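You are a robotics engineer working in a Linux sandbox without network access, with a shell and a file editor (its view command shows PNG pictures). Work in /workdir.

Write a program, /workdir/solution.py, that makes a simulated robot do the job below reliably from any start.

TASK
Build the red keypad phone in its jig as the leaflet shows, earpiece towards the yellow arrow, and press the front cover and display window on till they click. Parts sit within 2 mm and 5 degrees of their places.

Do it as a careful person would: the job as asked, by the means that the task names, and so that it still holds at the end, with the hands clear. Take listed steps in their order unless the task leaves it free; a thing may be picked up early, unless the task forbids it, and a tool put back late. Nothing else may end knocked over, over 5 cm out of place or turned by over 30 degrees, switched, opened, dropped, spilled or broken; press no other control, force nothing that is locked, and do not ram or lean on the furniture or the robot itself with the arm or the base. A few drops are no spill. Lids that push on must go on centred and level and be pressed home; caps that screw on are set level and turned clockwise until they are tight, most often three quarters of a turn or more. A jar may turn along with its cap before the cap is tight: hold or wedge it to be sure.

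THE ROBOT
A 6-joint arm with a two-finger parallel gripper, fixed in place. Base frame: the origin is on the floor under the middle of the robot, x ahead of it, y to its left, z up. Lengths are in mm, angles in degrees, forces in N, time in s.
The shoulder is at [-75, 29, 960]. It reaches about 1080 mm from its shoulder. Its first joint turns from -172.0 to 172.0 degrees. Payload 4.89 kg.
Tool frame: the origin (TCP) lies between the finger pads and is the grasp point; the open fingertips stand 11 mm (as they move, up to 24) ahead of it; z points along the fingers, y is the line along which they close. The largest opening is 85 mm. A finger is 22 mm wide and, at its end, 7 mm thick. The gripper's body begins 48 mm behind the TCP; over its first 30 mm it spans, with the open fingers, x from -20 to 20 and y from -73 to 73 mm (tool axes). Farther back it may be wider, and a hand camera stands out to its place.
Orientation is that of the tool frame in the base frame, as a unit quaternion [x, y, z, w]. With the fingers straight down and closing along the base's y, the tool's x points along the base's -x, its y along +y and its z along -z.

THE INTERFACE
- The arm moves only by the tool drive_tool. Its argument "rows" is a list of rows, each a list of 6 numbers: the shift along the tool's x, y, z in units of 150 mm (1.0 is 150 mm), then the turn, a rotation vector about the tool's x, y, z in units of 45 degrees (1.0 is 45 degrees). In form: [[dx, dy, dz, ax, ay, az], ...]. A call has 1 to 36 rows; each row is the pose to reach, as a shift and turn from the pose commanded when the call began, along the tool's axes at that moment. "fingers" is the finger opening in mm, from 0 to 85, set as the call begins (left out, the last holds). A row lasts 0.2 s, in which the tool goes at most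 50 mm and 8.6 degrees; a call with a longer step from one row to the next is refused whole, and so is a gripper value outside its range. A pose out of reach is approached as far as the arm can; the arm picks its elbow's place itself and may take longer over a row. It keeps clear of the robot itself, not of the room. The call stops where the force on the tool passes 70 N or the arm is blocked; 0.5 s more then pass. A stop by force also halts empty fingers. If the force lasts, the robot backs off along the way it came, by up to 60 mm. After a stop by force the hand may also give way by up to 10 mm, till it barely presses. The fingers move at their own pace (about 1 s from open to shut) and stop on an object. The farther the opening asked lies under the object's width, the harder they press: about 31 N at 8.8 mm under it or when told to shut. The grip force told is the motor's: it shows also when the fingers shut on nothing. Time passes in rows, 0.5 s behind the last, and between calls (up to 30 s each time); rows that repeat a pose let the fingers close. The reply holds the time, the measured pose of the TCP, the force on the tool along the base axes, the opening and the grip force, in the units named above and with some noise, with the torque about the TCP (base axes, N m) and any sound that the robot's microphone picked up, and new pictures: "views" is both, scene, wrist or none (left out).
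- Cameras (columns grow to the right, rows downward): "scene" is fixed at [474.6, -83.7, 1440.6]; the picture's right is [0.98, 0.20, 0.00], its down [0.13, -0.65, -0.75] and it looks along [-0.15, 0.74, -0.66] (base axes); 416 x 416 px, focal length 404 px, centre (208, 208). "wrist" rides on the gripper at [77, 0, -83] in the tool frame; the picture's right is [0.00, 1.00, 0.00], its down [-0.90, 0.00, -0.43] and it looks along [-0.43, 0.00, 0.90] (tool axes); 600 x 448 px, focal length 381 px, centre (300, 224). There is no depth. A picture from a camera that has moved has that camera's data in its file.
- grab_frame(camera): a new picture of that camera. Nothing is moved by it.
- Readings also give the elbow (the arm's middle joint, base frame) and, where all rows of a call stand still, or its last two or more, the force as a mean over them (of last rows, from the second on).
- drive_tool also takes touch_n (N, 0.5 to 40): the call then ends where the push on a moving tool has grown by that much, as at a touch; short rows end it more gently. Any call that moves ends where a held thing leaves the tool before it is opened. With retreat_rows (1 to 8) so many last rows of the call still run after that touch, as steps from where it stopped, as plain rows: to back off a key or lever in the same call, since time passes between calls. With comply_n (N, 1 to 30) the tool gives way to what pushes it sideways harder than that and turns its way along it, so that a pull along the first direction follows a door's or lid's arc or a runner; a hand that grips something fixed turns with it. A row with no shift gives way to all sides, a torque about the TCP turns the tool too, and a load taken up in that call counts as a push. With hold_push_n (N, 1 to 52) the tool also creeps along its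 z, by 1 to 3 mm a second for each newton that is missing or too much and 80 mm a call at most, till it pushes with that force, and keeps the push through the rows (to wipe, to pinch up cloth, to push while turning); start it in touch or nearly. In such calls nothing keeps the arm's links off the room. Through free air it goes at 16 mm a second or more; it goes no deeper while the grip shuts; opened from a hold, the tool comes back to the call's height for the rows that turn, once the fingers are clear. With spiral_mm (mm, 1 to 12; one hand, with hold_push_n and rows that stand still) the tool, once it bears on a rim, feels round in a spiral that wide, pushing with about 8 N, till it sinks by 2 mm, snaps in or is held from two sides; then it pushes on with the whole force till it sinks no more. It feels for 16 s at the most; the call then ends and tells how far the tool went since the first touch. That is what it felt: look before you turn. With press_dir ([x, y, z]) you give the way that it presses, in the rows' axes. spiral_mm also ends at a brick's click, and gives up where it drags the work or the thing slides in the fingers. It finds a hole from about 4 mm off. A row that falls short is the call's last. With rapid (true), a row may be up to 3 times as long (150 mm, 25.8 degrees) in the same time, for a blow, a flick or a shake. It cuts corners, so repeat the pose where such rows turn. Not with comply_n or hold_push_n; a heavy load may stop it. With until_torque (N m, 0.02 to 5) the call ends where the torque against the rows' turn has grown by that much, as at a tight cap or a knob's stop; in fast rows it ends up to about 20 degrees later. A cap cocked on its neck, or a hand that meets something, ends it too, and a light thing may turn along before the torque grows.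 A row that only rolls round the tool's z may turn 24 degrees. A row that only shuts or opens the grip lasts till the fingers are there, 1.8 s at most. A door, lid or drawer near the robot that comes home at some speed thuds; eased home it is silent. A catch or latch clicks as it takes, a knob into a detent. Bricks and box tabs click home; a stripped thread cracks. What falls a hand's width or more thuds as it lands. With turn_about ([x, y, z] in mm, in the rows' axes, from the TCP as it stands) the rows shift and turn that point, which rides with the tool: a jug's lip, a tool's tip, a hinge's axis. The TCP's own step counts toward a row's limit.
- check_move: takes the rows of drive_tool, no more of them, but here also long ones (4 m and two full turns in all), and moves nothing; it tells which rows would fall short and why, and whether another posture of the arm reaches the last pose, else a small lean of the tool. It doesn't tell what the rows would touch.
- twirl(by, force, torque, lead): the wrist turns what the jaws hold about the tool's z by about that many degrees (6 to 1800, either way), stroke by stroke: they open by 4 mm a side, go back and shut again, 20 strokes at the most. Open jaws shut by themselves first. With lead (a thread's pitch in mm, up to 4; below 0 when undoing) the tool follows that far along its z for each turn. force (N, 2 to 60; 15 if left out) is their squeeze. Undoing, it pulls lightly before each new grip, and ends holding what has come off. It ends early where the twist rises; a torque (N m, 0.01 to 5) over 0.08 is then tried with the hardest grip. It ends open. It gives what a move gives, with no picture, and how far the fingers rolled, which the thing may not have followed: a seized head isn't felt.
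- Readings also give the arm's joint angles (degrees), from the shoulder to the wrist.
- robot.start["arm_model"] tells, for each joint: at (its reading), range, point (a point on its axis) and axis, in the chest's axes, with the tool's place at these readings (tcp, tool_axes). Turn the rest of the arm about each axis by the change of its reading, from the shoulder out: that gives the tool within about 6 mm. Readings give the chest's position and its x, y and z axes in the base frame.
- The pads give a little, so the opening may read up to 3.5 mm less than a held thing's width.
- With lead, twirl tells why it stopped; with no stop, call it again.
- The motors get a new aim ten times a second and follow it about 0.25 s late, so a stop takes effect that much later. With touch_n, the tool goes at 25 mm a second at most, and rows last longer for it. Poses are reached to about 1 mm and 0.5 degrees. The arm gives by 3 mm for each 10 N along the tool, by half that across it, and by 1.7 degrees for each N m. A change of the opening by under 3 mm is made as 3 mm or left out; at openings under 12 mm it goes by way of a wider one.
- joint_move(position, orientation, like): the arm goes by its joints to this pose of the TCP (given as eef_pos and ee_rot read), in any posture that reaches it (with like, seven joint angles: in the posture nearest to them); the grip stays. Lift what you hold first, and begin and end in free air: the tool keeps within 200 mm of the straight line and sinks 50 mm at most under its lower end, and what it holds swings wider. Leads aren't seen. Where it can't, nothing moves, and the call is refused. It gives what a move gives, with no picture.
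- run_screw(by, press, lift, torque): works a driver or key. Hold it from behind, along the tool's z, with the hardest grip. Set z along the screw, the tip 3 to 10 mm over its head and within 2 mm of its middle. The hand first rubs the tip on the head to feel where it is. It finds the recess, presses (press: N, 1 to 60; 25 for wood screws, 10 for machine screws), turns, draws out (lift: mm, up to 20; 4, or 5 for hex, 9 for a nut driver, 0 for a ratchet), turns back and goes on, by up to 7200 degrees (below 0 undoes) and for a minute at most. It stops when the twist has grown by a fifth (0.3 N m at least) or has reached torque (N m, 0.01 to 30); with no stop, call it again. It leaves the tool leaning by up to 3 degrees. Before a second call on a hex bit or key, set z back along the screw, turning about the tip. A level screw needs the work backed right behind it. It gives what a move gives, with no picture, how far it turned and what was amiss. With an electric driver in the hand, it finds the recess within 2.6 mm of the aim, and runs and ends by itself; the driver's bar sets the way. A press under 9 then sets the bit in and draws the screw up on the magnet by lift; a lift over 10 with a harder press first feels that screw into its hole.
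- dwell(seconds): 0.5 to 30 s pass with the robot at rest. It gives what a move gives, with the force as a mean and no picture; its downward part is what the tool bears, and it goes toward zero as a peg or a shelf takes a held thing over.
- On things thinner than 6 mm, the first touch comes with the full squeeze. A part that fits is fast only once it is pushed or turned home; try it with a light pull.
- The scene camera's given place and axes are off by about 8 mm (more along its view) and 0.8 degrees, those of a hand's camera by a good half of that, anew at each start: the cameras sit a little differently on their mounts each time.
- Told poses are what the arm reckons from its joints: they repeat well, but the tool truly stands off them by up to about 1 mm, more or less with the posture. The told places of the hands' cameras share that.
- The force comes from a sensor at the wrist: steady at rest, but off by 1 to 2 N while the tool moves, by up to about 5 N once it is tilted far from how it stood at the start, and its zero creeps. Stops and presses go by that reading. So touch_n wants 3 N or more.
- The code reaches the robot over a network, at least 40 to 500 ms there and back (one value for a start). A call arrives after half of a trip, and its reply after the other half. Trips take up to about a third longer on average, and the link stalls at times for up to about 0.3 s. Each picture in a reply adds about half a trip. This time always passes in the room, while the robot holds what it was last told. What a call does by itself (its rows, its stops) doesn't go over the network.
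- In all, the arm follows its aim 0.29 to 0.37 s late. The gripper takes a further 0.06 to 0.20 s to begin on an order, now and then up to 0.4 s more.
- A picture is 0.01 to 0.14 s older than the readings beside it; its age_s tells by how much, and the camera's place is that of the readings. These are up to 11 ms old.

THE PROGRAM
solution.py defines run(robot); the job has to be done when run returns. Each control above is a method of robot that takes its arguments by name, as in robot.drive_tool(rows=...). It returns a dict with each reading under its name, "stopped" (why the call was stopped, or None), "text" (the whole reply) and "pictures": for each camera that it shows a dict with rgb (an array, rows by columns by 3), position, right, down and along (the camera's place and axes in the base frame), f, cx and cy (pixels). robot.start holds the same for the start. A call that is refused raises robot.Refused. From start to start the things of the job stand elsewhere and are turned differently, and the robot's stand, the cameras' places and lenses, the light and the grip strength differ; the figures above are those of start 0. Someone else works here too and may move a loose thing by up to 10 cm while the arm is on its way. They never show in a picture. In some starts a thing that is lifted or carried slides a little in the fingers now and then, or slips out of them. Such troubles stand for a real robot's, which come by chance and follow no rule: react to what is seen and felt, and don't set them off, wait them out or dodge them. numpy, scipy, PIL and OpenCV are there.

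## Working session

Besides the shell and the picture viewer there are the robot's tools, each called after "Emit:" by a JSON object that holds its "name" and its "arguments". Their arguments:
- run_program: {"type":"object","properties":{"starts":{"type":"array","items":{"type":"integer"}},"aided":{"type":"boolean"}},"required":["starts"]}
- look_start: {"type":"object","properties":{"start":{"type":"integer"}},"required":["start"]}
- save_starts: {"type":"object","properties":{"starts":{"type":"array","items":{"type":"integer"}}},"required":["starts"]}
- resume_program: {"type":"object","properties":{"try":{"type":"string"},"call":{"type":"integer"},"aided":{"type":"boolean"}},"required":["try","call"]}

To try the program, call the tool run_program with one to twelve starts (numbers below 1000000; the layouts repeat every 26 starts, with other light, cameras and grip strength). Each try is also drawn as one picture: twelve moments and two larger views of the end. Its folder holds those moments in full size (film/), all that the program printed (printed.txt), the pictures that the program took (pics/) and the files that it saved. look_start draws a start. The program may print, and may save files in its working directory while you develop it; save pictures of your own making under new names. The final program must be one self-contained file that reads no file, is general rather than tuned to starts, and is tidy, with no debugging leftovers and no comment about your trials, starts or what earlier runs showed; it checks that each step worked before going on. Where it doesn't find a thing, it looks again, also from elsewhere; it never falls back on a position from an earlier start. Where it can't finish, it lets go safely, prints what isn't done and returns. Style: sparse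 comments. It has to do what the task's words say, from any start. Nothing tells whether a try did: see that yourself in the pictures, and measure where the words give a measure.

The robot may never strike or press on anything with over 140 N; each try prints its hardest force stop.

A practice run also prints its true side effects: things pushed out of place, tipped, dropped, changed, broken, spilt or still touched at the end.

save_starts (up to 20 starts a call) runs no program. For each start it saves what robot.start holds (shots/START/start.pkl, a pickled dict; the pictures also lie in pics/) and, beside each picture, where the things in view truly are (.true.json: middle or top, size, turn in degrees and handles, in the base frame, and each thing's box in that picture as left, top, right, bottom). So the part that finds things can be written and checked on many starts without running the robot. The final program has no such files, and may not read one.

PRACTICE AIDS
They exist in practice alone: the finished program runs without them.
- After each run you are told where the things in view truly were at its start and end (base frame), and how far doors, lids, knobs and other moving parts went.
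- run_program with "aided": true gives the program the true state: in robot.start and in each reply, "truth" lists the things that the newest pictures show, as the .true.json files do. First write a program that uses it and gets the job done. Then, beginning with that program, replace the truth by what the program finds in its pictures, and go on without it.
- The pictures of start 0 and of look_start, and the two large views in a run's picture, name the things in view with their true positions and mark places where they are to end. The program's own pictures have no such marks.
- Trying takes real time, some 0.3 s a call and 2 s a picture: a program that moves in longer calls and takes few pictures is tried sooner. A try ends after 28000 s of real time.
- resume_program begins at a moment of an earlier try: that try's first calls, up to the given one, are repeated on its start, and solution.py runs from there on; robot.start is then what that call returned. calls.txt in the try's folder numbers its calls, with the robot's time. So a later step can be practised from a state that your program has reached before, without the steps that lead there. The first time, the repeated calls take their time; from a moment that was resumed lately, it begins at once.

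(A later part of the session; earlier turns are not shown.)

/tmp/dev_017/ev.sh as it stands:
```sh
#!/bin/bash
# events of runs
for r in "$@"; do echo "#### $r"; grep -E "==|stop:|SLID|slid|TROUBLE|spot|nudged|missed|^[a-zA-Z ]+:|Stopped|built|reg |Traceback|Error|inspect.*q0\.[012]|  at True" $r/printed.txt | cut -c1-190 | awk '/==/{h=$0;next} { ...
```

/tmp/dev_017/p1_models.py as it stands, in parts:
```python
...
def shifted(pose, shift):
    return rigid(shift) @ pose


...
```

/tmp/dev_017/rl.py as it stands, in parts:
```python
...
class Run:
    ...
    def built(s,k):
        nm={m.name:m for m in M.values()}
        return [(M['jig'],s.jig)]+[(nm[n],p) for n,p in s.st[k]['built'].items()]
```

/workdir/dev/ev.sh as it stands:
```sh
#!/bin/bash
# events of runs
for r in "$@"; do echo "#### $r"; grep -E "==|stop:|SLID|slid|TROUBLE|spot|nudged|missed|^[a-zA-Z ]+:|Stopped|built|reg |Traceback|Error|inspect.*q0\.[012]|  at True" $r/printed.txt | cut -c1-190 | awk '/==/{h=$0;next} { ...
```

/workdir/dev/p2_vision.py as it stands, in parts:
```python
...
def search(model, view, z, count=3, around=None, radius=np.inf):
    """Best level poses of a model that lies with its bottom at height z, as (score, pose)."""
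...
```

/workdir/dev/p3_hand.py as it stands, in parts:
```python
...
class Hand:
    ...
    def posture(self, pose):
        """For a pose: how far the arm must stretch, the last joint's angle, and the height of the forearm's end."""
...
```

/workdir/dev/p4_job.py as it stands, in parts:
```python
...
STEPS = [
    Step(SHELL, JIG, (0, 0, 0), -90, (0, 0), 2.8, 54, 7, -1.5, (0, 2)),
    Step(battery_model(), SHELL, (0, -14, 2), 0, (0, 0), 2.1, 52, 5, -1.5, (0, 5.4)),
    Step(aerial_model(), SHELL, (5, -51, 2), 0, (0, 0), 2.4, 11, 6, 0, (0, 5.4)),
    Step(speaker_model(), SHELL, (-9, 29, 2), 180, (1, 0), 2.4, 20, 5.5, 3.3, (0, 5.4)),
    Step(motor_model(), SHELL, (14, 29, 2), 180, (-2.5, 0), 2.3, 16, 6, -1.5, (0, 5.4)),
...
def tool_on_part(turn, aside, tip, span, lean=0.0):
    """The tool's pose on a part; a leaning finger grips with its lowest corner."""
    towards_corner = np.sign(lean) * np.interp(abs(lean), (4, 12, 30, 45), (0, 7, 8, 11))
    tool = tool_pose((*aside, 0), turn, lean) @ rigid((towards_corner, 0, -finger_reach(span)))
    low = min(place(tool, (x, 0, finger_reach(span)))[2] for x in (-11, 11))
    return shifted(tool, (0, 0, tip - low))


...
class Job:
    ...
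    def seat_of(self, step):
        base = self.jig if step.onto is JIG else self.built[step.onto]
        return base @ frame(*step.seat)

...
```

Emit:
{"name": "run_program", "arguments": {"starts": [8,17,21,5,7,12]}}

```text
start 8: the program ran to its end; ended at 843 s after 449 calls; force stops 0; side effects: none; picture: runs/022_start8/film.png
truly, at the start (base frame, mm): red back shell middle [370.0, 704.0, 750.0], turned 137.0 degrees; small white battery middle [322.0, 931.0, 755.0], turned -48.0 degrees; round loudspeaker middle [741.0, 501.0, 755.0], turned -48.0 degrees; blue shaker motor middle [704.0, 468.0, 755.0], turned -48.0 degrees; long green circuit board middle [341.0, 850.0, 754.0], turned -48.0 degrees; small display middle [666.0, 526.0, 754.0], turned -48.0 degrees; rubber key mat middle [728.0, 581.0, 756.0], turned -48.0 degrees; red front cover middle [619.0, 614.0, 749.0], turned -30.0 degrees; display window middle [789.0, 537.0, 754.0], turned -48.0 degrees
truly, at the end (base frame, mm): red back shell middle [537.0, 736.0, 758.0], turned -45.0 degrees; long green circuit board middle [537.0, 735.0, 762.0], turned -45.0 degrees; small display middle [553.0, 751.0, 764.0], turned -45.0 degrees; rubber key mat middle [521.0, 718.0, 766.0], turned -45.0 degrees; red front cover middle [537.0, 736.0, 764.0], turned -45.0 degrees; display window middle [553.0, 752.0, 769.0], turned -45.0 degrees; keypad phone leaflet middle [767.0, 809.0, 873.0], turned -42.0 degrees; left phone parts board middle [346.0, 845.0, 746.0], turned -48.0 degrees; right phone parts board middle [695.0, 561.0, 746.0], turned -48.0 degrees
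eft the tool; the commanded pose is now the measured one [ 538.40  734.90  790.50 |  0.09 -0.21 -135.23] [1.0, -0.5, 0.5]
c400 p141 == display window
c400 p141   hits [(0.71, [318.0, 38.0, -0.0]), (0.45, [244.0, 18.0, -0.0]), (0.27, [151.0, -51.0, -0.0]), (0.23, [144.0, -57.0, -0.0])]
c404 p143   inspect [ 790.27  536.39  751.41 |  0.06  0.46  -48.49] q0.38 [318.2   38.25  -0.11] None [0.38]
c406 p144   before [ 0.06 -0.01  0.01  0.09  0.    0.06] s0.57 c0.99 v1.00
c408 p144   at False high 0.24
c410 p145   gripped 40.10 16.80 [ 0.05 -0.03  0.2  -0.1  -0.09  0.1 ] s0.58 c0.97 v0.87
c412 p145   resync [ 0.31  0.3   0.54  0.2  -0.22  2.2 ]
c412 p145   stop: stopped in row 7: the held thing left the tool; the commanded pose is now the measured one [ 694.80  623.40  799.70 | -0.30  0.13 -137.18] [1.1, -0.6, 0.7]
display window: it slipped out of the fingers
c412 p145   TROUBLE [ 694.80  623.40  799.70 | -0.30  0.13 -137.18]
c418 p147   inspect [ 732.64  588.97  751.01 | -0.33  0.04  128.44] q0.39 [240.27  34.58  -0.43] None [0.39]
c420 p148   before [ 0.29  0.49  0.02  0.17 -0.02  0.01] s0.60 c0.96 v1.00
c422 p148   at False high -0.11
c424 p149   gripped 40.10 17.50 [ 0.24  0.04 -0.12  0.05 -0.24  0.23] s0.59 c0.96 v0.87
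c427 p150     base [-0.34 -0.19 -0.02  0.   -0.   -0.09] s0.63 c0.67 v0.73
c427 p150   held [ 0.02 -0.07  0.   -0.07 -0.05 -0.04] s0.58 c0.81 v0.86 off [ 0.71 -0.51 11.66  0.08 -0.   -0.02]
c429 p151     base [-0.09  0.02  0.    0.01 -0.    0.12] s0.62 c0.75 v0.68
c429 p151   held [ 0.08 -0.06 -0.01 -0.05 -0.04 -0.03] s0.58 c0.83 v0.86 off [ 0.31 -0.22  4.52  0.09  0.01 -0.12]
c430 p151   down [1.2, 0.0, 1.8]
c431 p152     base [ 0.11 -0.03  0.    0.   -0.   -0.12] s0.57 c0.79 v0.60
c431 p152   held [-0.   -0.06 -0.01 -0.06 -0.06  0.04] s0.60 c0.85 v0.87 off [ 0.08 -0.14  2.11  0.09 -0.05  0.06]
c437 p154     base [ 0.15  0.12  0.03  0.   -0.   -0.11] s0.66 c0.76 v0.74
c437 p154   inspect [ 554.70  750.98  767.95 |  0.35 -0.21  -44.98] q0.35 [-0.07 23.01 16.78] None [0.35]
c437 p154   CHECK [-0.12 -0.53  1.88  0.34 -0.2   0.3 ]
c439 p154   FEEL 1.79
c440 p154   press 1.59 [0.9, -0.2, 4.8] []
c441 p154   press 1.39 [0.4, -0.5, 7.9] []
c442 p154   press 1.19 [-0.3, -1.0, 11.3] []
c443 p154   press 1.09 [1.2, -0.4, 13.0] []
c444 p154   press 0.89 [0.5, -0.7, 16.1] []
c445 p154    SOUND ['heard: snap']
c445 p154   press -0.01 [-0.1, -2.3, 18.2] ['heard: snap']
c446 p154   press -0.21 [-2.2, -4.2, 21.6] []
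The phone is built.
c449 p154 cpu 201.79

start 17: the program ran to its end; ended at 663 s after 359 calls; force stops 0; side effects: none; picture: runs/022_start17/film.png
truly, at the start (base frame, mm): red back shell middle [310.0, 736.0, 749.0], turned 21.0 degrees; small white battery middle [284.0, 950.0, 755.0], turned -30.0 degrees; round loudspeaker middle [622.0, 514.0, 755.0], turned -33.0 degrees; orange aerial block middle [246.0, 885.0, 755.0], turned -30.0 degrees; blue shaker motor middle [594.0, 472.0, 755.0], turned -33.0 degrees; long green circuit board middle [327.0, 879.0, 754.0], turned -30.0 degrees; small display middle [543.0, 518.0, 754.0], turned -33.0 degrees; rubber key mat middle [589.0, 587.0, 756.0], turned -33.0 degrees; red front cover middle [499.0, 595.0, 749.0], turned -33.0 degrees; display window middle [659.0, 561.0, 754.0], turned -33.0 degrees; right phone parts board middle [562.0, 559.0, 746.0], turned -33.0 degrees
truly, at the end (base frame, mm): red back shell middle [502.0, 771.0, 758.0], turned -45.0 degrees; small white battery middle [493.0, 761.0, 757.0], turned -45.0 degrees; round loudspeaker middle [516.0, 798.0, 757.0], turned -35.0 degrees; orange aerial block middle [470.0, 732.0, 757.0], turned -45.0 degrees; blue shaker motor middle [594.0, 472.0, 755.0], turned -33.0 degrees; long green circuit board middle [327.0, 879.0, 754.0], turned -30.0 degrees; small display middle [543.0, 518.0, 754.0], turned -33.0 degrees; rubber key mat middle [589.0, 587.0, 756.0], turned -33.0 degrees; red front cover middle [499.0, 595.0, 749.0], turned -33.0 degrees; display window middle [659.0, 561.0, 754.0], turned -33.0 degrees; keypad phone leaflet middle [668.0, 972.0, 873.0], turned -51.0 degrees; right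 phone parts board middle [562.0, 559.0, 746.0], turned -33.0 degrees; left phone parts board middle [333.0, 875.0, 746.0], turned -30.0 degrees; blue pump cap middle [247.0, 1022.0, 753.0], turned -45.0 degrees
aker: its seat is out of reach
c314 p117   TROUBLE [ 549.00  769.80  823.70 |  0.60  1.86 -135.34]
c320 p119     base [ 0.01 -0.02 -0.01 -0.01  0.   -0.03] s0.64 c0.59 v0.92
c320 p119   inspect [ 516.66  797.84  754.82 | -0.16 -0.01  -45.16] q0.62 [-9.16 29.2   2.08] None [0.62]
c320 p119   CHECK [ 0.01 -0.21  0.16 -0.07 -0.04  0.16]
loudspeaker: its seat is out of reach
c320 p119   TROUBLE [ 549.70  769.50  823.30 |  0.40  2.03 -135.19]
c326 p121     base [-0.   -0.03  0.01  0.    0.    0.02] s0.65 c0.54 v0.93
c326 p121   inspect [ 516.64  797.83  754.84 | -0.08  0.10  -45.16] q0.62 [-9.16 29.18  2.1 ] None [0.62]
c326 p121   CHECK [ 0.02 -0.18  0.17  0.01  0.07  0.14]
loudspeaker: its seat is out of reach
c326 p121   TROUBLE [ 549.10  770.20  823.70 |  0.55  1.96 -135.09]
c334 p124   hits [(0.84, [-10.0, 32.0, -0.0]), (0.38, [-252.0, -138.0, 0.0]), (0.36, [181.0, -83.0, 0.0]), (0.36, [203.0, -60.0, 0.0]), (0.36, [177.0, -74.0, 0.0])]
c338 p126     base [-0.01  0.01  0.03 -0.    0.    0.02] s0.65 c0.58 v0.82
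c338 p126   inspect [ 516.64  797.81  754.89 | -0.25  0.04   -0.00] q0.62 [-9.15 29.16  2.15] None [0.62]
c338 p126   CHECK [ 0.05 -0.22  0.19 -0.12 -0.18  0.13]
loudspeaker: its seat is out of reach
c338 p126   TROUBLE [ 551.20  772.40  822.00 |  0.77  2.05 -135.35]
c344 p128     base [-0.   -0.01 -0.   -0.    0.   -0.01] s0.64 c0.56 v0.93
c344 p128   inspect [ 516.64  797.86  754.84 | -0.04  0.29   -0.00] q0.62 [-9.18 29.2   2.1 ] None [0.62]
c344 p128   CHECK [ 0.02 -0.17  0.14 -0.15  0.14  0.14]
loudspeaker: its seat is out of reach
c344 p128   TROUBLE [ 548.90  769.80  824.30 |  0.59  1.86 -134.98]
c350 p130     base [ 0.    0.05 -0.02 -0.    0.    0.01] s0.65 c0.55 v0.93
c350 p130   inspect [ 516.66  797.87  754.81 | -0.08  0.16  -45.16] q0.62 [-9.17 29.22  2.08] None [0.62]
c350 p130   CHECK [ 0.03 -0.2   0.14  0.01  0.12  0.13]
loudspeaker: its seat is out of reach
c350 p130   TROUBLE [ 548.90  770.10  823.90 |  0.51  2.07 -135.34]
c356 p132     base [ 0.01 -0.01 -0.02  0.    0.   -0.01] s0.65 c0.53 v0.93
c356 p132   inspect [ 516.65  797.83  754.86 | -0.16  0.12   -0.00] q0.62 [-9.16 29.19  2.12] None [0.62]
c356 p132   CHECK [ 0.03 -0.22  0.19 -0.11 -0.06  0.13]
loudspeaker: its seat is out of reach
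c356 p132   TROUBLE [ 548.60  769.40  824.00 |  0.72  2.16 -135.09]
Stopped: the loudspeaker could not be fitted. Not fitted: loudspeaker, shaker motor, circuit board, display, earpiece, key mat, front cover, display window.
c359 p132 cpu 114.78

start 21: the program ran to its end; ended at 934 s after 444 calls; force stops 0; side effects: none; picture: runs/022_start21/film.png
truly, at the start (base frame, mm): red back shell middle [249.0, 805.0, 751.0], turned 163.0 degrees; small white battery middle [185.0, 992.0, 755.0], turned -39.0 degrees; round loudspeaker middle [505.0, 534.0, 755.0], turned -70.0 degrees; orange aerial block middle [138.0, 933.0, 755.0], turned -39.0 degrees; blue shaker motor middle [458.0, 516.0, 755.0], turned -70.0 degrees; long green circuit board middle [217.0, 915.0, 754.0], turned -39.0 degrees; small display middle [444.0, 583.0, 754.0], turned -70.0 degrees; silver earpiece middle [116.0, 906.0, 754.0], turned -39.0 degrees; rubber key mat middle [521.0, 612.0, 756.0], turned -70.0 degrees; red front cover middle [454.0, 671.0, 749.0], turned -70.0 degrees; display window middle [563.0, 550.0, 754.0], turned -70.0 degrees; right phone parts board middle [483.0, 606.0, 746.0], turned -70.0 degrees
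truly, at the end (base frame, mm): red back shell middle [396.0, 807.0, 758.0], turned -45.0 degrees; small display middle [413.0, 824.0, 764.0], turned -44.0 degrees; rubber key mat middle [380.0, 790.0, 766.0], turned -45.0 degrees; red front cover middle [396.0, 807.0, 764.0], turned -45.0 degrees; display window middle [413.0, 823.0, 769.0], turned -45.0 degrees; keypad phone leaflet middle [573.0, 1001.0, 873.0], turned -55.0 degrees; left phone parts board middle [223.0, 910.0, 746.0], turned -39.0 degrees; right phone parts board middle [483.0, 606.0, 746.0], turned -70.0 degrees; blue pump cap middle [141.0, 1058.0, 753.0], turned -45.0 degrees; green swab tube middle [80.0, 1030.0, 777.0], turned -45.0 degrees; white spray pump middle [102.0, 1097.0, 758.0], turned -45.0 degrees
[ 395.66  806.90  762.05 |  0.00  0.16  -44.94] q0.51 [-0.01  0.28  9.19] None [0.51]
c396 p143   CHECK [ 0.19  0.5   1.11  0.01  0.19 -0.11]
c398 p143   FEEL 1.34
c399 p143   press 1.14 [0.4, -0.9, 3.7] []
c400 p143   press 0.94 [0.2, -1.3, 6.8] []
c401 p143   press 0.74 [-0.4, -2.0, 10.1] []
c402 p143   press 0.64 [0.3, -0.8, 12.1] []
c403 p143   press 0.44 [0.0, -1.1, 15.2] []
c404 p143   press -0.16 [-0.2, -2.1, 18.8] []
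c405 p143    SOUND ['heard: snap']
c405 p143   press -0.66 [-1.1, -2.6, 20.7] ['heard: snap']
c406 p143   press -0.86 [-1.7, -3.0, 23.9] []
c408 p143   stop: stopped in row 3: the held thing left the tool; the commanded pose is now the measured one [ 396.20  807.40  800.20 | -0.04  0.11 -134.97] [0.9, -1.0, -1.1]
c409 p143 == display window
c409 p143   hits [(0.69, [299.0, -62.0, 0.0]), (0.45, [226.0, -52.0, 0.0]), (0.38, [126.0, -76.0, 0.0]), (0.36, [126.0, -76.0, 0.0]), (0.25, [136.0, -42.0, 0.0])]
c413 p145   inspect [ 562.95  550.74  752.53 | -0.75 -0.62  110.63] q0.38 [299.42 -62.54  -0.22] None [0.38]
c415 p146   before [-0.1   0.17  0.01  0.1   0.04  0.02] s0.64 c0.91 v1.00
c417 p146   at False high -0.24
c419 p147   gripped 40.00 17.70 [ 0.04 -0.05  0.05 -0.1  -0.46  0.04] s0.69 c0.89 v0.87
c422 p148     base [-0.38 -0.11  0.02  0.01 -0.    0.05] s0.63 c0.60 v0.68
c422 p148   held [-0.03 -0.   -0.01  0.07  0.06 -0.01] s0.68 c0.88 v0.87 off [ 0.23  0.14 10.78  0.16 -0.15 -0.21]
c424 p149     base [-0.01  0.01  0.02  0.01 -0.    0.05] s0.62 c0.67 v0.64
c424 p149   held [ 0.   -0.01 -0.01  0.1   0.07  0.01] s0.66 c0.87 v0.87 off [ 0.22  0.05  4.95 -0.1   0.29  0.25]
c425 p149   down [0.9, -1.1, 0.2]
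c426 p150     base [ 0.05 -0.02  0.    0.01  0.   -0.07] s0.60 c0.74 v0.60
c426 p150   held [ 0.01 -0.02 -0.01  0.11  0.1   0.04] s0.63 c0.89 v0.87 off [ 0.11  0.    1.83 -0.08  0.29  0.36]
c432 p152     base [-0.03  0.11  0.03  0.    0.    0.02] s0.68 c0.69 v0.71
c432 p152   inspect [ 411.91  823.67  769.68 |  0.55 -0.02  135.58] q0.47 [-0.38 23.64 16.77] None [0.47]
c432 p152   CHECK [ 0.06 -0.13  1.65 -0.59  0.02  0.47]
c434 p152   FEEL 1.73
c435 p152   press 1.53 [0.6, -0.8, 3.0] []
c436 p152   press 1.33 [0.3, -1.3, 6.3] []
c437 p152   press 1.13 [0.7, 0.0, 9.6] []
c438 p152   press 0.93 [0.1, -0.5, 13.1] []
c439 p152   press 0.83 [-0.1, -0.9, 14.7] []
c440 p152    SOUND ['heard: snap']
c440 p152   press -0.37 [-1.1, -2.9, 17.1] ['heard: snap']
c441 p152   press -0.47 [-2.7, -5.0, 20.1] []
The phone is built.
c444 p152 cpu 190.38

start 5: the program ran to its end; ended at 766 s after 403 calls; force stops 0; side effects: none; picture: runs/022_start5/film.png
truly, at the start (base frame, mm): red back shell middle [362.0, 576.0, 746.0], turned 82.0 degrees; small white battery middle [341.0, 890.0, 755.0], turned -45.0 degrees; round loudspeaker middle [728.0, 437.0, 755.0], turned -31.0 degrees; orange aerial block middle [289.0, 837.0, 755.0], turned -45.0 degrees; blue shaker motor middle [702.0, 394.0, 755.0], turned -31.0 degrees; long green circuit board middle [365.0, 811.0, 754.0], turned -45.0 degrees; small display middle [649.0, 438.0, 754.0], turned -31.0 degrees; rubber key mat middle [692.0, 509.0, 756.0], turned -31.0 degrees; red front cover middle [602.0, 513.0, 749.0], turned -31.0 degrees; display window middle [763.0, 485.0, 754.0], turned -31.0 degrees
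truly, at the end (base frame, mm): red back shell middle [538.0, 665.0, 758.0], turned -45.0 degrees; long green circuit board middle [538.0, 664.0, 762.0], turned -45.0 degrees; small display middle [555.0, 681.0, 764.0], turned -45.0 degrees; rubber key mat middle [522.0, 648.0, 766.0], turned -45.0 degrees; red front cover middle [538.0, 665.0, 764.0], turned -45.0 degrees; display window middle [554.0, 682.0, 769.0], turned -45.0 degrees; keypad phone leaflet middle [708.0, 870.0, 873.0], turned -49.0 degrees; left phone parts board middle [370.0, 806.0, 746.0], turned -45.0 degrees; right phone parts board middle [666.0, 480.0, 746.0], turned -31.0 degrees; blue pump cap middle [282.0, 917.0, 753.0], turned -45.0 degrees; green swab tube middle [221.0, 889.0, 777.0], turned -45.0 degrees; white spray pump middle [243.0, 956.0, 758.0], turned -45.0 degrees
34   FEEL 1.26
c358 p134   press 1.06 [-0.1, -1.2, 4.4] []
c359 p134   press 0.86 [-1.0, -2.1, 7.8] []
c360 p134   press 0.36 [-1.7, -2.8, 11.8] []
c361 p134   press 0.26 [-2.2, -3.3, 13.6] []
c362 p134   press -0.04 [-3.0, -4.2, 17.2] []
c363 p134    SOUND ['heard: snap']
c363 p134   press -1.24 [-1.1, -2.5, 19.2] ['heard: snap']
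c364 p134   press -0.14 [-1.7, -3.9, 23.5] []
c365 p134   stop: stopped in row 4: the held thing left the tool; the commanded pose is now the measured one [ 537.40  666.20  790.30 | -0.17 -0.19 -135.08] [0.0, 0.0, 0.0]
c366 p134 == display window
c366 p134   hits [(0.7, [287.0, 33.0, 0.0]), (0.52, [220.0, -4.0, 0.0]), (0.44, [160.0, -85.0, 0.0]), (0.31, [150.0, -88.0, 0.0]), (0.25, [141.0, -55.0, 0.0])]
c370 p136   inspect [ 762.77  486.23  751.15 |  0.33 -0.22  -31.46] q0.44 [286.97  34.01   0.61] None [0.44]
c372 p137   before [-0.12 -0.17  0.    0.06  0.07 -0.02] s0.64 c0.90 v1.00
c374 p137   at False high -0.47
c376 p138   gripped 39.90 18.90 [ 0.47 -0.09 -0.42 -0.14 -0.35  0.27] s0.66 c0.90 v0.86
c379 p139     base [ 0.42 -0.51 -0.01 -0.    0.    0.03] s0.64 c0.67 v0.82
c379 p139   held [ 0.02 -0.02 -0.01  0.    0.08 -0.07] s0.66 c0.87 v0.86 off [-0.59  1.04 11.12 -0.34  0.02  0.08]
c381 p140     base [-0.05 -0.16  0.01 -0.01 -0.    0.06] s0.63 c0.61 v0.73
c381 p140   held [ 0.07 -0.02 -0.02  0.02  0.1  -0.04] s0.63 c0.89 v0.86 off [ 0.31 -0.37  4.59  0.2  -0.17 -0.44]
c383 p141     base [ 0.02 -0.12  0.02  0.01  0.   -0.01] s0.67 c0.60 v0.69
c383 p141   held [ 0.04 -0.02 -0.02  0.04  0.1  -0.02] s0.63 c0.86 v0.86 off [ 0.28 -0.24  4.59  0.2  -0.16  0.1 ]
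c384 p141   down [0.3, -0.2, 0.9]
c385 p142     base [-0.04  0.03 -0.01  0.    0.   -0.06] s0.62 c0.70 v0.65
c385 p142   held [ 0.01 -0.01 -0.02  0.04  0.1  -0.02] s0.62 c0.89 v0.86 off [ 0.18 -0.19  2.35  0.21 -0.14  0.17]
c391 p144     base [-0.15  0.1   0.05 -0.    0.    0.07] s0.66 c0.68 v0.80
c391 p144   inspect [ 553.15  681.47  767.78 | -0.03 -0.15  135.06] q0.50 [ 0.68 23.46 16.8 ] None [0.5]
c391 p144   CHECK [ 0.33 -0.24  1.7   0.04  0.15  0.06]
c393 p144   FEEL 1.68
c394 p144   press 1.48 [-0.5, -0.9, 4.2] []
c395 p144   press 1.18 [-1.1, -2.0, 7.9] []
c396 p144   press 0.88 [-0.4, -1.0, 11.1] []
c397 p144   press 0.78 [-1.9, -1.3, 13.0] []
c398 p144   press 0.58 [-1.2, -1.0, 16.4] []
c399 p144    SOUND ['heard: snap']
c399 p144   press -0.42 [-4.0, -4.3, 19.4] ['heard: snap']
c400 p144   press -0.52 [-4.7, -4.7, 22.8] []
The phone is built.
c403 p144 cpu 201.41

start 7: the program ran to its end; ended at 712 s after 377 calls; force stops 0; side effects: none; picture: runs/022_start7/film.png
truly, at the start (base frame, mm): red back shell middle [355.0, 513.0, 746.0], turned -64.0 degrees; small white battery middle [262.0, 879.0, 755.0], turned -41.0 degrees; round loudspeaker middle [638.0, 430.0, 755.0], turned -59.0 degrees; orange aerial block middle [212.0, 823.0, 755.0], turned -41.0 degrees; blue shaker motor middle [595.0, 404.0, 755.0], turned -59.0 degrees; long green circuit board middle [290.0, 801.0, 754.0], turned -41.0 degrees; small display middle [568.0, 468.0, 754.0], turned -59.0 degrees; silver earpiece middle [189.0, 797.0, 754.0], turned -41.0 degrees; rubber key mat middle [640.0, 511.0, 756.0], turned -59.0 degrees; red front cover middle [562.0, 556.0, 749.0], turned -59.0 degrees; display window middle [692.0, 457.0, 754.0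], turned -59.0 degrees; right phone parts board middle [603.0, 497.0, 746.0], turned -59.0 degrees
truly, at the end (base frame, mm): red back shell middle [467.0, 665.0, 758.0], turned -45.0 degrees; small display middle [483.0, 682.0, 764.0], turned -45.0 degrees; rubber key mat middle [450.0, 649.0, 766.0], turned -45.0 degrees; red front cover middle [467.0, 665.0, 764.0], turned -45.0 degrees; display window middle [483.0, 682.0, 769.0], turned -45.0 degrees; keypad phone leaflet middle [674.0, 829.0, 873.0], turned -56.0 degrees; left phone parts board middle [295.0, 796.0, 746.0], turned -41.0 degrees; right phone parts board middle [603.0, 497.0, 746.0], turned -59.0 degrees; blue pump cap middle [212.0, 916.0, 753.0], turned -45.0 degrees; green swab tube middle [151.0, 889.0, 777.0], turned -45.0 degrees; white spray pump middle [173.0, 956.0, 758.0], turned -45.0 degrees
03] s0.61 c0.71 v0.07
c331 p125   inspect [ 466.14  665.21  760.88 | -0.08 -0.04  -45.16] q0.48 [-0.55 -0.02  9.13] None [0.48]
c331 p125   CHECK [-0.2   0.06  1.15 -0.07 -0.03 -0.14]
c333 p125   FEEL 1.26
c334 p125   press 1.06 [-2.0, 0.4, 3.4] []
c335 p125   press 0.76 [-2.2, 0.0, 7.3] []
c336 p125   press 0.46 [-1.5, 0.5, 11.0] []
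c337 p125   press 0.86 [-1.8, 0.1, 14.5] []
c338 p125   press 0.56 [-2.6, -0.7, 18.0] []
c339 p125    SOUND ['heard: snap']
c339 p125   press -0.44 [-3.5, -1.9, 19.1] ['heard: snap']
c340 p125   press -0.64 [-3.5, -1.9, 22.5] []
c341 p125   stop: stopped in row 4: the held thing left the tool; the commanded pose is now the measured one [ 465.80  666.10  791.00 |  0.26 -0.02 -135.44] [-1.3, 0.2, -0.7]
c342 p125 == display window
c342 p125   hits [(0.69, [307.0, 12.0, 0.0]), (0.46, [230.0, 4.0, 0.0]), (0.36, [140.0, -31.0, 0.0]), (0.25, [215.0, -68.0, 0.0]), (0.24, [206.0, -103.0, 0.0])]
c346 p127   inspect [ 691.51  457.09  752.02 |  0.16 -0.68  120.91] q0.39 [305.97  12.47   0.41] None [0.39]
c348 p128   before [-0.05 -0.21  0.01  0.14  0.05  0.06] s0.61 c0.92 v1.00
c350 p128   at False high -0.07
c352 p129   gripped 40.00 19.30 [ 0.12 -0.06  0.06 -0.19  0.19  0.2 ] s0.60 c0.92 v0.87
c355 p130     base [ 0.07  0.31 -0.05 -0.   -0.    0.13] s0.62 c0.64 v0.80
c355 p130   held [-0.02 -0.03 -0.02 -0.08  0.07  0.02] s0.63 c0.83 v0.87 off [ 0.14 -0.21 11.59 -0.13  0.13 -0.14]
c357 p131     base [ 0.01  0.15  0.01  0.01  0.   -0.02] s0.60 c0.76 v0.75
c357 p131   held [-0.03 -0.04 -0.02 -0.04  0.03 -0.04] s0.59 c0.84 v0.87 off [ 0.15 -0.42  4.24 -0.09  0.08 -0.19]
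c358 p131   down [-1.4, -0.1, 0.2]
c359 p132     base [-0.01 -0.14  0.01  0.01 -0.    0.02] s0.58 c0.77 v0.70
c359 p132   held [-0.01 -0.04 -0.01 -0.06  0.05  0.01] s0.60 c0.86 v0.87 off [ 0.14 -0.3   1.93 -0.1   0.11 -0.15]
c365 p134     base [ 0.03 -0.03  0.05  0.    0.   -0.04] s0.67 c0.74 v0.80
c365 p134   inspect [ 483.15  681.52  768.52 | -0.20 -0.11  134.83] q0.49 [-0.07 23.55 16.75] None [0.49]
c365 p134   CHECK [ 0.36 -0.23  1.78  0.19  0.11 -0.09]
c367 p134   FEEL 1.82
c368 p134   press 1.62 [-1.7, -0.2, 3.4] []
c369 p134   press 1.32 [-1.9, -1.0, 6.9] []
c370 p134   press 1.22 [-2.8, -1.4, 9.3] []
c371 p134   press 1.02 [-3.3, -2.0, 13.1] []
c372 p134   press 0.72 [-2.9, -1.3, 16.5] []
c373 p134    SOUND ['heard: snap']
c373 p134   press -0.38 [-4.9, -3.8, 19.1] ['heard: snap']
c374 p134   press -0.48 [-6.0, -4.9, 22.8] []
The phone is built.
c377 p134 cpu 183.40

start 12: the program ran to its end; ended at 734 s after 385 calls; force stops 0; side effects: none; picture: runs/022_start12/film.png
truly, at the start (base frame, mm): red back shell middle [361.0, 630.0, 746.0], turned 61.0 degrees; small white battery middle [184.0, 921.0, 755.0], turned -29.0 degrees; round loudspeaker middle [620.0, 586.0, 755.0], turned -43.0 degrees; orange aerial block middle [148.0, 855.0, 755.0], turned -29.0 degrees; blue shaker motor middle [586.0, 550.0, 755.0], turned -43.0 degrees; long green circuit board middle [229.0, 850.0, 754.0], turned -29.0 degrees; small display middle [542.0, 603.0, 754.0], turned -43.0 degrees; silver earpiece middle [131.0, 824.0, 754.0], turned -29.0 degrees; rubber key mat middle [599.0, 664.0, 756.0], turned -43.0 degrees; red front cover middle [511.0, 686.0, 749.0], turned -43.0 degrees; display window middle [664.0, 627.0, 754.0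], turned -43.0 degrees; left phone parts board middle [235.0, 847.0, 746.0], turned -29.0 degrees
truly, at the end (base frame, mm): red back shell middle [432.0, 771.0, 758.0], turned -45.0 degrees; small display middle [449.0, 787.0, 764.0], turned -45.0 degrees; rubber key mat middle [415.0, 755.0, 766.0], turned -46.0 degrees; red front cover middle [432.0, 771.0, 764.0], turned -45.0 degrees; display window middle [448.0, 788.0, 769.0], turned -45.0 degrees; keypad phone leaflet middle [608.0, 967.0, 873.0], turned -57.0 degrees; right phone parts board middle [568.0, 641.0, 746.0], turned -43.0 degrees; left phone parts board middle [235.0, 847.0, 746.0], turned -29.0 degrees; blue pump cap middle [177.0, 1022.0, 753.0], turned -45.0 degrees; green swab tube middle [115.0, 995.0, 777.0], turned -45.0 degrees; white spray pump middle [137.0, 1062.0, 758.0], turned -45.0 degrees
  0.   -0.27] s0.60 c0.95 v0.06
c337 p124   inspect [ 430.86  771.25  760.44 | -0.04  0.07  -45.20] q0.51 [-0.07  0.58  9.18] None [0.51]
c337 p124   CHECK [-0.18  0.56  1.16 -0.03  0.1  -0.34]
c339 p124   FEEL 1.51
c340 p124   press 1.31 [-0.2, -0.3, 3.1] []
c341 p124   press 1.01 [-0.5, -0.7, 7.0] []
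c342 p124   press 0.61 [-1.2, -1.7, 10.5] []
c343 p124   press 0.51 [-0.4, -0.4, 12.5] []
c344 p124   press 0.21 [-1.3, -0.7, 15.7] []
c345 p124    SOUND ['heard: snap']
c345 p124   press -0.89 [-2.4, -2.9, 18.2] ['heard: snap']
c346 p124   press -0.99 [-3.6, -4.6, 21.5] []
c348 p124 == display window
c348 p124   hits [(0.74, [266.0, 63.0, -0.0]), (0.47, [194.0, 36.0, -0.0]), (0.29, [120.0, -26.0, -0.0]), (0.23, [201.0, -39.0, -0.0])]
c352 p126   inspect [ 663.42  627.62  751.08 |  0.51  0.02  -42.75] q0.46 [265.83  63.9   -0.3 ] None [0.46]
c354 p127   before [-0.19 -0.13  0.01  0.12 -0.    0.11] s0.62 c0.99 v1.00
c356 p127   at False high -0.10
c358 p128   gripped 40.00 17.40 [-0.18 -0.14 -0.08 -0.22 -0.64  0.38] s0.64 c0.98 v0.87
c361 p129     base [ 0.12 -0.35  0.03  0.    0.    0.02] s0.66 c0.69 v0.79
c361 p129   held [-0.03 -0.01 -0.02 -0.    0.15 -0.12] s0.65 c0.83 v0.87 off [-0.19 -0.28 11.93  0.12  0.02  0.11]
c363 p130     base [-0.03  0.05  0.    0.    0.    0.06] s0.65 c0.74 v0.80
c363 p130   held [ 0.02 -0.03 -0.    0.04  0.17 -0.1 ] s0.67 c0.87 v0.86 off [ 0.34  1.17  4.65  0.18  0.04 -0.41]
c365 p131     base [-0.02 -0.01  0.03  0.01 -0.    0.02] s0.67 c0.78 v0.80
c365 p131   held [ 0.06 -0.03 -0.    0.03  0.18 -0.08] s0.66 c0.85 v0.86 off [-0.   -0.44  4.69 -0.12  0.47  0.06]
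c366 p131   down [0.2, 0.0, 1.7]
c367 p132     base [ 0.   -0.44 -0.01  0.   -0.   -0.02] s0.64 c0.80 v0.70
c367 p132   held [ 0.03 -0.02 -0.01  0.03  0.15 -0.18] s0.65 c0.86 v0.86 off [-0.04  0.32  2.11 -0.11  0.42  0.  ]
c373 p134     base [ 0.21  0.16  0.    0.   -0.   -0.19] s0.68 c0.77 v0.80
c373 p134   inspect [ 446.99  787.21  768.01 | -0.38  0.03  -44.91] q0.47 [ 0.   23.28 16.75] None [0.47]
c373 p134   CHECK [-0.3  -0.22  1.68 -0.4   0.03  0.4 ]
c375 p134   FEEL 1.64
c376 p134   press 1.44 [-0.1, 0.0, 4.8] []
c377 p134   press 1.14 [-1.1, -0.8, 8.2] []
c378 p134   press 1.14 [-1.1, -1.3, 9.5] []
c379 p134   press 0.94 [-1.5, -2.4, 12.7] []
c380 p134   press 0.74 [-1.4, -0.8, 15.9] []
c381 p134    SOUND ['heard: snap']
c381 p134   press 0.04 [-0.5, -2.0, 18.7] ['heard: snap']
c382 p134   press -0.06 [-3.5, -4.3, 22.1] []
The phone is built.
c385 p134 cpu 194.17
```

```bash
cd /workdir; dev/ev.sh runs/022_start{8,21,5,7,12} | cut -c1-150; sed -n '/== loudspeaker/,$p' runs/022_start17/printed.txt | head -24 | cut -c1-170; sed -n '/== earpiece/,/== key/p' runs/022_start8/printed.txt | cut -c1-170; cat dev/t11.py
```

```text
#### runs/022_start8
c21 p9 == back shell
c33 p15   spot [  25. -165.  -12.   -0.    0.   90.] 0.02
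c72 p26 == battery
c78 p29   spot [   0. -140.  -12.    0.    0.    0.] 0.01
c104 p36   stop: stopped in row 3: the held thing left the tool; the commanded pose is now the measured one [ 527.60  725.00  780.40 |  0.02  0.36  -4
battery: it slipped out of the fingers
c104 p36   TROUBLE [ 527.60  725.00  780.40 |  0.02  0.36  -44.67]
c113 p38 == aerial block
c128 p44   missed 8.00 0.50
aerial block: the fingers missed it
c128 p44   TROUBLE [ 267.60  881.20  780.70 | -0.16  0.20  -47.90]
c363 p131 == front cover
c399 p141   stop: stopped in row 5: the held thing left the tool; the commanded pose is now the measured one [ 538.40  734.90  790.50 |  0.09 -0.21 -1
c400 p141 == display window
c412 p145   stop: stopped in row 7: the held thing left the tool; the commanded pose is now the measured one [ 694.80  623.40  799.70 | -0.30  0.13 -1
display window: it slipped out of the fingers
c412 p145   TROUBLE [ 694.80  623.40  799.70 | -0.30  0.13 -137.18]
The phone is built.
#### runs/022_start21
c22 p9 == back shell
c34 p15   spot [   0. -190.  -12.    0.    0.    0.] 0.02
c76 p27 == battery
c82 p30   spot [  -0. -140.  -12.    0.    0.    0.] 0.01
c119 p41 == aerial block
c131 p47   spot [  -0. -140.  -12.    0.    0.    0.] 0.01
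c373 p134 == front cover
c408 p143   stop: stopped in row 3: the held thing left the tool; the commanded pose is now the measured one [ 396.20  807.40  800.20 | -0.04  0.11 -1
c409 p143 == display window
The phone is built.
#### runs/022_start5
c59 p23 == battery
c65 p26   spot [  -0. -140.  -12.    0.    0.    0.] 0.01
c330 p124 == front cover
c365 p134   stop: stopped in row 4: the held thing left the tool; the commanded pose is now the measured one [ 537.40  666.20  790.30 | -0.17 -0.19 -1
c366 p134 == display window
The phone is built.
#### runs/022_start7
c305 p115 == front cover
c341 p125   stop: stopped in row 4: the held thing left the tool; the commanded pose is now the measured one [ 465.80  666.10  791.00 |  0.26 -0.02 -1
c342 p125 == display window
The phone is built.
#### runs/022_start12
c61 p25 == battery
c67 p28   spot [   0. -140.  -12.    0.    0.    0.] 0.01
c348 p124 == display window
The phone is built.
c135 p50 == loudspeaker
c141 p53   hits [(0.91, [266.0, -96.0, 0.0]), (0.38, [181.0, -81.0, 0.0]), (0.38, [-252.0, -138.0, 0.0]), (0.37, [202.0, -60.0, 0.0]), (0.35, [190.0, -61.0, 0.0])]
c145 p55   inspect [ 622.39  513.49  752.52 | -0.81  0.27   -0.00] q0.57 [267.03 -96.33   0.03] None [0.57]
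c147 p56   before [-0.19 -0.33  0.   -0.01 -0.04 -0.  ] s0.75 c0.78 v1.00
c149 p56   at False high -0.42
c151 p57   gripped 19.40 19.90 [-0.1   0.01 -0.86  0.01 -0.22  0.  ] s0.70 c0.50 v1.00
c154 p58     base [ 0.06 -0.1  -0.02  0.   -0.   -0.06] s0.62 c0.46 v0.54
c154 p58   held [-0.02  0.02  0.07 -0.03 -0.2  -0.  ] s0.61 c0.25 v1.00 off [ 0.32  0.16 11.51  0.12 -0.33  0.17]
c156 p59   slid? [-0.01  0.    0.08 -0.03 -0.27  0.  ] [-0.55  0.03  1.07 -0.09 -0.72  0.  ] s0.62 vs 0.58
c156 p59     base [-0.07 -0.02 -0.    0.   -0.   -0.04] s0.64 c0.54 v0.54
c156 p59   held [-0.01  0.    0.08 -0.03 -0.27  0.  ] s0.62 c0.28 v1.00 off [-0.28  0.03  6.86 -0.42 -0.69 -0.28]
c157 p59   down [0.3, -0.4, 0.6]
c158 p60     base [ 0.09  0.02 -0.01  0.   -0.    0.09] s0.65 c0.52 v0.51
c158 p60   held [ 0.01  0.   -0.01 -0.02  0.04  0.  ] s0.60 c0.28 v1.00 off [-0.31 -0.05  2.8  -0.44 -0.64 -0.34]
c164 p62     base [ 0.    0.82  0.07 -0.01  0.   -0.  ] s0.65 c0.58 v0.93
c164 p62   inspect [ 516.68  797.89  754.78 | -0.13  0.17  -45.16] q0.63 [-9.18 29.25  2.04] None [0.63]
c164 p62   CHECK [-0.   -0.19  0.19 -0.12  0.19  0.13]
loudspeaker: its seat is out of reach
c164 p62   TROUBLE [ 549.00  770.10  823.90 |  0.55  1.96 -135.09]
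c170 p64     base [-0.01 -0.02  0.06 -0.01  0.   -0.  ] s0.65 c0.57 v0.93
c170 p64   inspect [ 516.65  797.87  754.82 | -0.28  0.05  -45.16] q0.62 [-9.18 29.21  2.08] None [0.62]
c170 p64   CHECK [ 0.01 -0.21  0.17 -0.27  0.06  0.13]
loudspeaker: its seat is out of reach
c170 p64   TROUBLE [ 549.00  770.10  823.60 |  0.38  1.77 -134.98]
c286 p102 == earpiece
c292 p105   hits [(0.76, [-295.0, -123.0, 0.0]), (0.57, [257.0, 5.0, -0.0]), (0.5, [228.0, 24.0, -0.0]), (0.48, [229.0, 35.0, -0.0]), (0.41, [-291.0, -124.0, 0.0])]
c296 p107   inspect [ 242.08  856.65  750.23 |  4.63  1.37  131.36] q0.52 [-295.68 -123.74   -0.52] None [0.52]
c298 p108   before [-0.09  0.19 -0.    0.01  0.   -0.03] s0.66 c0.95 v1.00
c300 p108   at False high -0.21
c302 p109   gripped 16.00 16.90 [ 0.48  0.   -0.43  0.   -0.03 -0.01] s0.68 c0.96 v0.81
c305 p110     base [ 0.    0.12  0.01 -0.    0.   -0.13] s0.65 c0.71 v0.59
c305 p110   held [-0.    0.01 -0.02  0.01 -0.    0.01] s0.68 c0.92 v0.81 off [-0.14 -0.02 12.57  0.2  -0.04  0.16]
c307 p111     base [-0.   -0.01  0.01  0.   -0.    0.01] s0.64 c0.68 v0.56
c307 p111   held [-0.    0.05  0.01  0.14  0.01 -0.04] s0.68 c0.95 v0.81 off [-0.1  -0.16  5.29  0.27 -0.02 -0.4 ]
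c308 p111   down [0.1, -0.6, 1.8]
c309 p112     base [-0.1  -0.03  0.    0.   -0.   -0.1 ] s0.65 c0.66 v0.54
c309 p112   held [-0.   -0.11 -0.   -0.02 -0.01  0.03] s0.66 c0.92 v0.81 off [-0.   -0.26  1.73  0.08 -0.   -0.22]
c315 p114     base [-0.29  0.12  0.06  0.   -0.    0.  ] s0.66 c0.70 v0.60
c315 p114   inspect [ 576.40  770.37  761.05 |  1.11  0.90  134.19] q0.57 [ 1.51 52.06  9.86] None [0.57]
c315 p114   CHECK [-0.26 -0.3   0.18 -1.06 -0.89 -0.7 ]
c317 p114   FEEL -0.47
c318 p114 == key mat
exec(open('/workdir/dev/rl.py').read())
exec(open('/workdir/dev/p3_hand.py').read());exec(open('/workdir/dev/p4_job.py').read())
class R: pass
for s in range(26):
    r=R();r.start=pickle.load(open(f'/workdir/shots/{s}/start.pkl','rb'))
    h=Hand(r)
    sc,pose=max(search(JIG,View(r.start['pictures']['scene']),752,2),key=lambda x:x[0])
    jig=frame(*pose[:3,3],-45)
    out=[];P={JIG:jig}
    for st in STEPS:
        seat=P[st.model]=P[st.onto]@frame(*st.seat)
        t=seat@tool_on_part(st.turn,st.aside,st.tip,st.span)
        out.append(h.posture(shifted(t,(0,0,20)))[0])
    print(s,h.base.round(),pose[:2,3].round(),np.round(out).astype(int))
```

```bash
cd /workdir; sed -n '/== aerial/,/== loud/p' runs/022_start8/printed.txt | head -14 | cut -c1-170; cat > /tmp/t.py <<'E'
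exec(open('/workdir/dev/rr.py').read())
for name in ('022_start17','022_start8','015_start2','022_start21'):
    st=pickle.load(open('/workdir/runs/%s/state0.pkl'%name,'rb'))
    class R: start={**st['reading'],'arm_model':st['arm'],'chest position':st['chest']}
    j=Job(R);j.jig=st['jig'];j.hand.table=j.jig[2,3]-12
    print(name,j.hand.base,j.jig[:3,3])
    for s in STEPS:
        seat=j.seat_of(s);j.built[s.model]=seat
        o=[[j.hand.posture(shifted(seat@tool_on_part(s.turn,s.aside,s.tip,s.span,l),(0,0,z)))[0] for z in (0,25)] for l in (0,-4,-8,4,8)]
        if max(o[0])>800: print('  ',s.model.name,np.round(o).tolist())
E
python /tmp/t.py; python dev/t11.py | awk '{print}' | cut -c1-120
```

```text
c113 p38 == aerial block
c119 p41   hits [(0.44, [-294.0, -90.0, 0.0]), (0.3, [-288.0, -90.0, 0.0]), (0.26, [-300.0, -89.0, 0.0])]
c123 p43   inspect [ 267.88  879.95  750.87 |  0.30  0.02  131.99] q0.51 [-293.95  -89.01    0.08] None [0.51]
c125 p44   before [-0.46 -0.15 -0.    0.   -0.03  0.25] s0.66 c0.64 v1.00
c127 p44   at False high -0.24
c128 p44   missed 8.00 0.50
aerial block: the fingers missed it
c128 p44   TROUBLE [ 267.60  881.20  780.70 | -0.16  0.20  -47.90]
c134 p46   inspect [ 265.84  878.05  750.67 |  0.39 -0.15  132.30] q0.51 [-294.05  -91.79   -0.12] None [0.51]
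c136 p47   before [-0.35 -0.01 -0.    0.   -0.03  0.19] s0.65 c0.63 v1.00
c138 p47   at False high -0.36
c140 p48   gripped 10.80 17.60 [ 0.19  0.01 -0.18  0.01  0.2  -0.02] s0.60 c0.23 v0.76
c143 p49     base [-0.07 -0.11 -0.03 -0.    0.    0.  ] s0.65 c0.70 v0.61
c143 p49   held [-0.03 -0.02  0.01  0.01  0.26 -0.  ] s0.59 c0.28 v0.76 off [ 0.47  1.04 14.47  0.14 -0.31 -0.12]
022_start17 [ 60.1  -0.3 959.9] [502.41 770.76 752.7 ]
   loudspeaker [[811.0, 814.0], [817.0, 819.0], [821.0, 823.0], [807.0, 809.0], [803.0, 805.0]]
   shaker motor [[806.0, 809.0], [811.0, 814.0], [815.0, 818.0], [802.0, 804.0], [799.0, 801.0]]
   display [[804.0, 807.0], [786.0, 788.0], [772.0, 774.0], [823.0, 826.0], [839.0, 842.0]]
   earpiece [[836.0, 838.0], [817.0, 820.0], [803.0, 805.0], [855.0, 857.0], [871.0, 873.0]]
   display window [[805.0, 807.0], [786.0, 789.0], [772.0, 774.0], [824.0, 826.0], [839.0, 842.0]]
022_start8 [ 60.1   0.2 960.1] [538.48 734.68 751.16]
   loudspeaker [[799.0, 801.0], [803.0, 805.0], [807.0, 809.0], [795.0, 797.0], [792.0, 795.0]]
   earpiece [[824.0, 827.0], [806.0, 808.0], [791.0, 793.0], [843.0, 846.0], [859.0, 862.0]]
015_start2 [ 60.    0.  959.9] [395.8  805.99 751.7 ]
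   earpiece [[818.0, 820.0], [800.0, 802.0], [786.0, 788.0], [836.0, 838.0], [851.0, 854.0]]
022_start21 [ 60.    0.1 960. ] [395.48 806.71 752.87]
   earpiece [[818.0, 820.0], [800.0, 802.0], [786.0, 788.0], [836.0, 839.0], [852.0, 854.0]]
0 [ 60.   0. 960.] [456. 657.] [660 647 610 691 687 661 684 716 639 661 685]
1 [ 60.  -0. 960.] [535. 735.] [769 756 719 800 796 770 793 825 748 770 794]
2 [ 60.   0. 960.] [389. 785.] [745 732 697 776 769 746 768 798 725 746 769]
3 [ 60.   0. 960.] [421. 696.] [677 664 628 708 702 678 701 732 656 678 702]
4 [ 60.   0. 960.] [507. 623.] [660 646 609 691 688 660 684 717 638 661 685]
5 [ 60.   0. 960.] [527. 658.] [700 686 649 731 728 701 724 757 678 701 725]
6 [ 60.  -0. 960.] [430. 637.] [629 616 579 660 655 630 653 685 608 630 654]
7 [ 60.   0. 960.] [475. 671.] [682 668 632 713 709 683 706 738 661 683 707]
8 [ 60.   0. 960.] [537. 714.] [752 738 701 782 779 752 776 808 730 753 776]
9 [ 60.  -0. 960.] [491. 714.] [727 714 677 758 754 728 752 783 706 728 752]
10 [ 60.   0. 960.] [429. 638.] [630 616 580 661 656 630 654 686 609 631 655]
11 [ 60.   0. 960.] [464. 660.] [667 653 616 698 693 667 691 723 645 668 692]
12 [ 60.   0. 960.] [436. 763.] [744 731 694 775 769 745 768 798 723 745 768]
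13 [ 60.  -0. 960.] [531. 627.] [677 663 626 707 705 677 701 734 655 678 702]
14 [ 60.  -0. 960.] [475. 705.] [712 698 661 743 738 712 736 767 690 713 736]
15 [ 60.   0. 960.] [410. 655.] [635 622 585 666 661 636 659 690 614 636 660]
16 [ 60.  -0. 960.] [498. 704.] [722 709 672 753 749 723 747 778 701 723 747]
17 [ 60.  -0. 960.] [510. 755.] [772 759 722 803 799 773 796 828 751 773 797]
18 [ 60.   0. 960.] [495. 704.] [721 707 670 752 747 721 745 777 699 722 746]
19 [ 60.   0. 960.] [441. 727.] [714 701 664 745 739 714 738 769 693 715 738]
20 [ 60.  -0. 960.] [357. 731.] [682 669 633 713 705 682 705 735 662 683 705]
21 [ 60.   0. 960.] [396. 812.] [772 759 723 803 795 772 795 825 751 773 795]
22 [ 60.   0. 960.] [332. 755.] [695 683 648 726 718 696 718 748 676 697 719]
23 [ 60.   0. 960.] [376. 698.] [658 645 609 689 683 659 682 712 638 659 682]
24 [ 60.   0. 960.] [428. 720.] [702 689 652 733 727 702 725 756 681 703 726]
25 [ 60.   0. 960.] [532. 704.] [741 727 690 771 768 741 765 797 719 742 765]
```

```bash
cd /workdir; python - <<'E'
import glob,re,collections
tot=collections.Counter();ev=collections.defaultdict(list);zs=collections.defaultdict(list)
for d in sorted(glob.glob('runs/01[5-7]_*')+glob.glob('runs/022_*')):
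    part=None;last=0
    for l in open(d+'/printed.txt'):
        m=re.search(r'== (.*)',l)
        if m: part=m[1]
        m=re.match(r'c(\d+) p\d+   gripped (\S+) (\S+) \[(.*?)\]',l)
        if m: tot[part]+=1;last=int(m[1]);zs[part].append(float(m[4].split()[2]));g=m[4]
        if '  missed' in l: ev[part].append(d[5:]+' miss')
        m=re.match(r'c(\d+) p\d+   TROUBLE',l)
        if m and prev.endswith('fingers\n') and 'slipped' in prev: ev[part].append('%s slip+%d'%(d[5:],int(m[1])-last))
        prev=l
import numpy as np
for p in tot: print(p,tot[p],'dz %.2f+-%.2f'%(np.mean(zs[p]),np.std(zs[p])),ev[p])
E
sed -n '/== aerial/,/== loud/p' runs/022_start5/printed.txt | cut -c1-170
```

```text
back shell 26 dz -0.20+-0.24 []
battery 33 dz -0.06+-0.35 ['016_start8 slip+2', '016_start8 miss', '016_start8 miss', '016_start8 miss', '016_start8 miss', '016_start8 miss', '016_start8 miss', '016_start8 miss', '016_start8 miss', '016_start8 miss', '016_start8 miss', '017_start19 slip+2', '022_start8 slip+4']
aerial block 22 dz 0.05+-0.34 ['017_start14 slip+1', '022_start8 miss']
loudspeaker 19 dz -0.20+-0.42 ['017_start25 slip+2']
shaker motor 18 dz -0.01+-0.35 ['016_start11 slip+2']
circuit board 18 dz 0.18+-0.57 ['017_start25 slip+2', '017_start25 slip+2']
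display 18 dz -0.03+-0.35 ['017_start4 slip+2']
earpiece 17 dz -0.27+-0.33 []
key mat 24 dz -0.21+-0.27 ['016_start11 slip+2']
front cover 17 dz -0.12+-0.31 []
display window 19 dz -0.02+-0.24 ['015_start1 slip+2', '022_start8 slip+2']
c102 p37 == aerial block
c108 p40   hits [(0.48, [-297.0, -55.0, -1.0]), (0.31, [-289.0, -55.0, -1.0]), (0.3, [-305.0, -55.0, -1.0])]
c112 p42   inspect [ 287.09  837.33  750.65 |  2.58 -0.34  135.41] q0.37 [-297.54  -54.81   -0.89] None [0.37]
c114 p43   before [ 0.28 -0.09  0.   -0.01  0.    0.31] s0.68 c0.62 v1.00
c116 p43   at False high -0.16
c118 p44   gripped 11.10 19.00 [ 0.52 -0.05  0.05 -0.02 -0.19  0.02] s0.60 c0.07 v0.76
c121 p45     base [ 0.04 -0.02 -0.01 -0.    0.   -0.11] s0.68 c0.56 v0.63
c121 p45   held [-0.04  0.02  0.01 -0.01  0.34 -0.02] s0.60 c0.13 v0.74 off [-0.12  0.   13.05  0.24  0.35 -0.13]
c123 p46     base [ 0.04  0.08  0.02  0.    0.   -0.04] s0.65 c0.54 v0.52
c123 p46   held [-0.03  0.02  0.01 -0.01  0.24 -0.01] s0.61 c0.08 v0.74 off [ 0.02 -0.3   5.9  -0.4  -0.02 -0.12]
c124 p46   down [0.5, -0.5, 2.5]
c125 p47     base [-0.05  0.01  0.02  0.    0.    0.  ] s0.64 c0.56 v0.46
c125 p47   held [-0.03  0.02  0.01 -0.01  0.28  0.  ] s0.62 c0.10 v0.74 off [ 0.36 -0.26  3.64 -0.43 -0.01 -0.1 ]
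c131 p49     base [-0.25 -0.1  -0.03 -0.01 -0.    0.12] s0.65 c0.46 v0.92
c131 p49   inspect [ 503.36  625.80  753.01 | -0.32 -0.17  -45.81] q0.37 [  4.95 -51.09   1.93] None [0.37]
c131 p49   CHECK [-0.26 -0.03  0.09 -0.28 -0.18 -0.71]
c133 p49   FEEL -0.20
c134 p49 == loudspeaker
```

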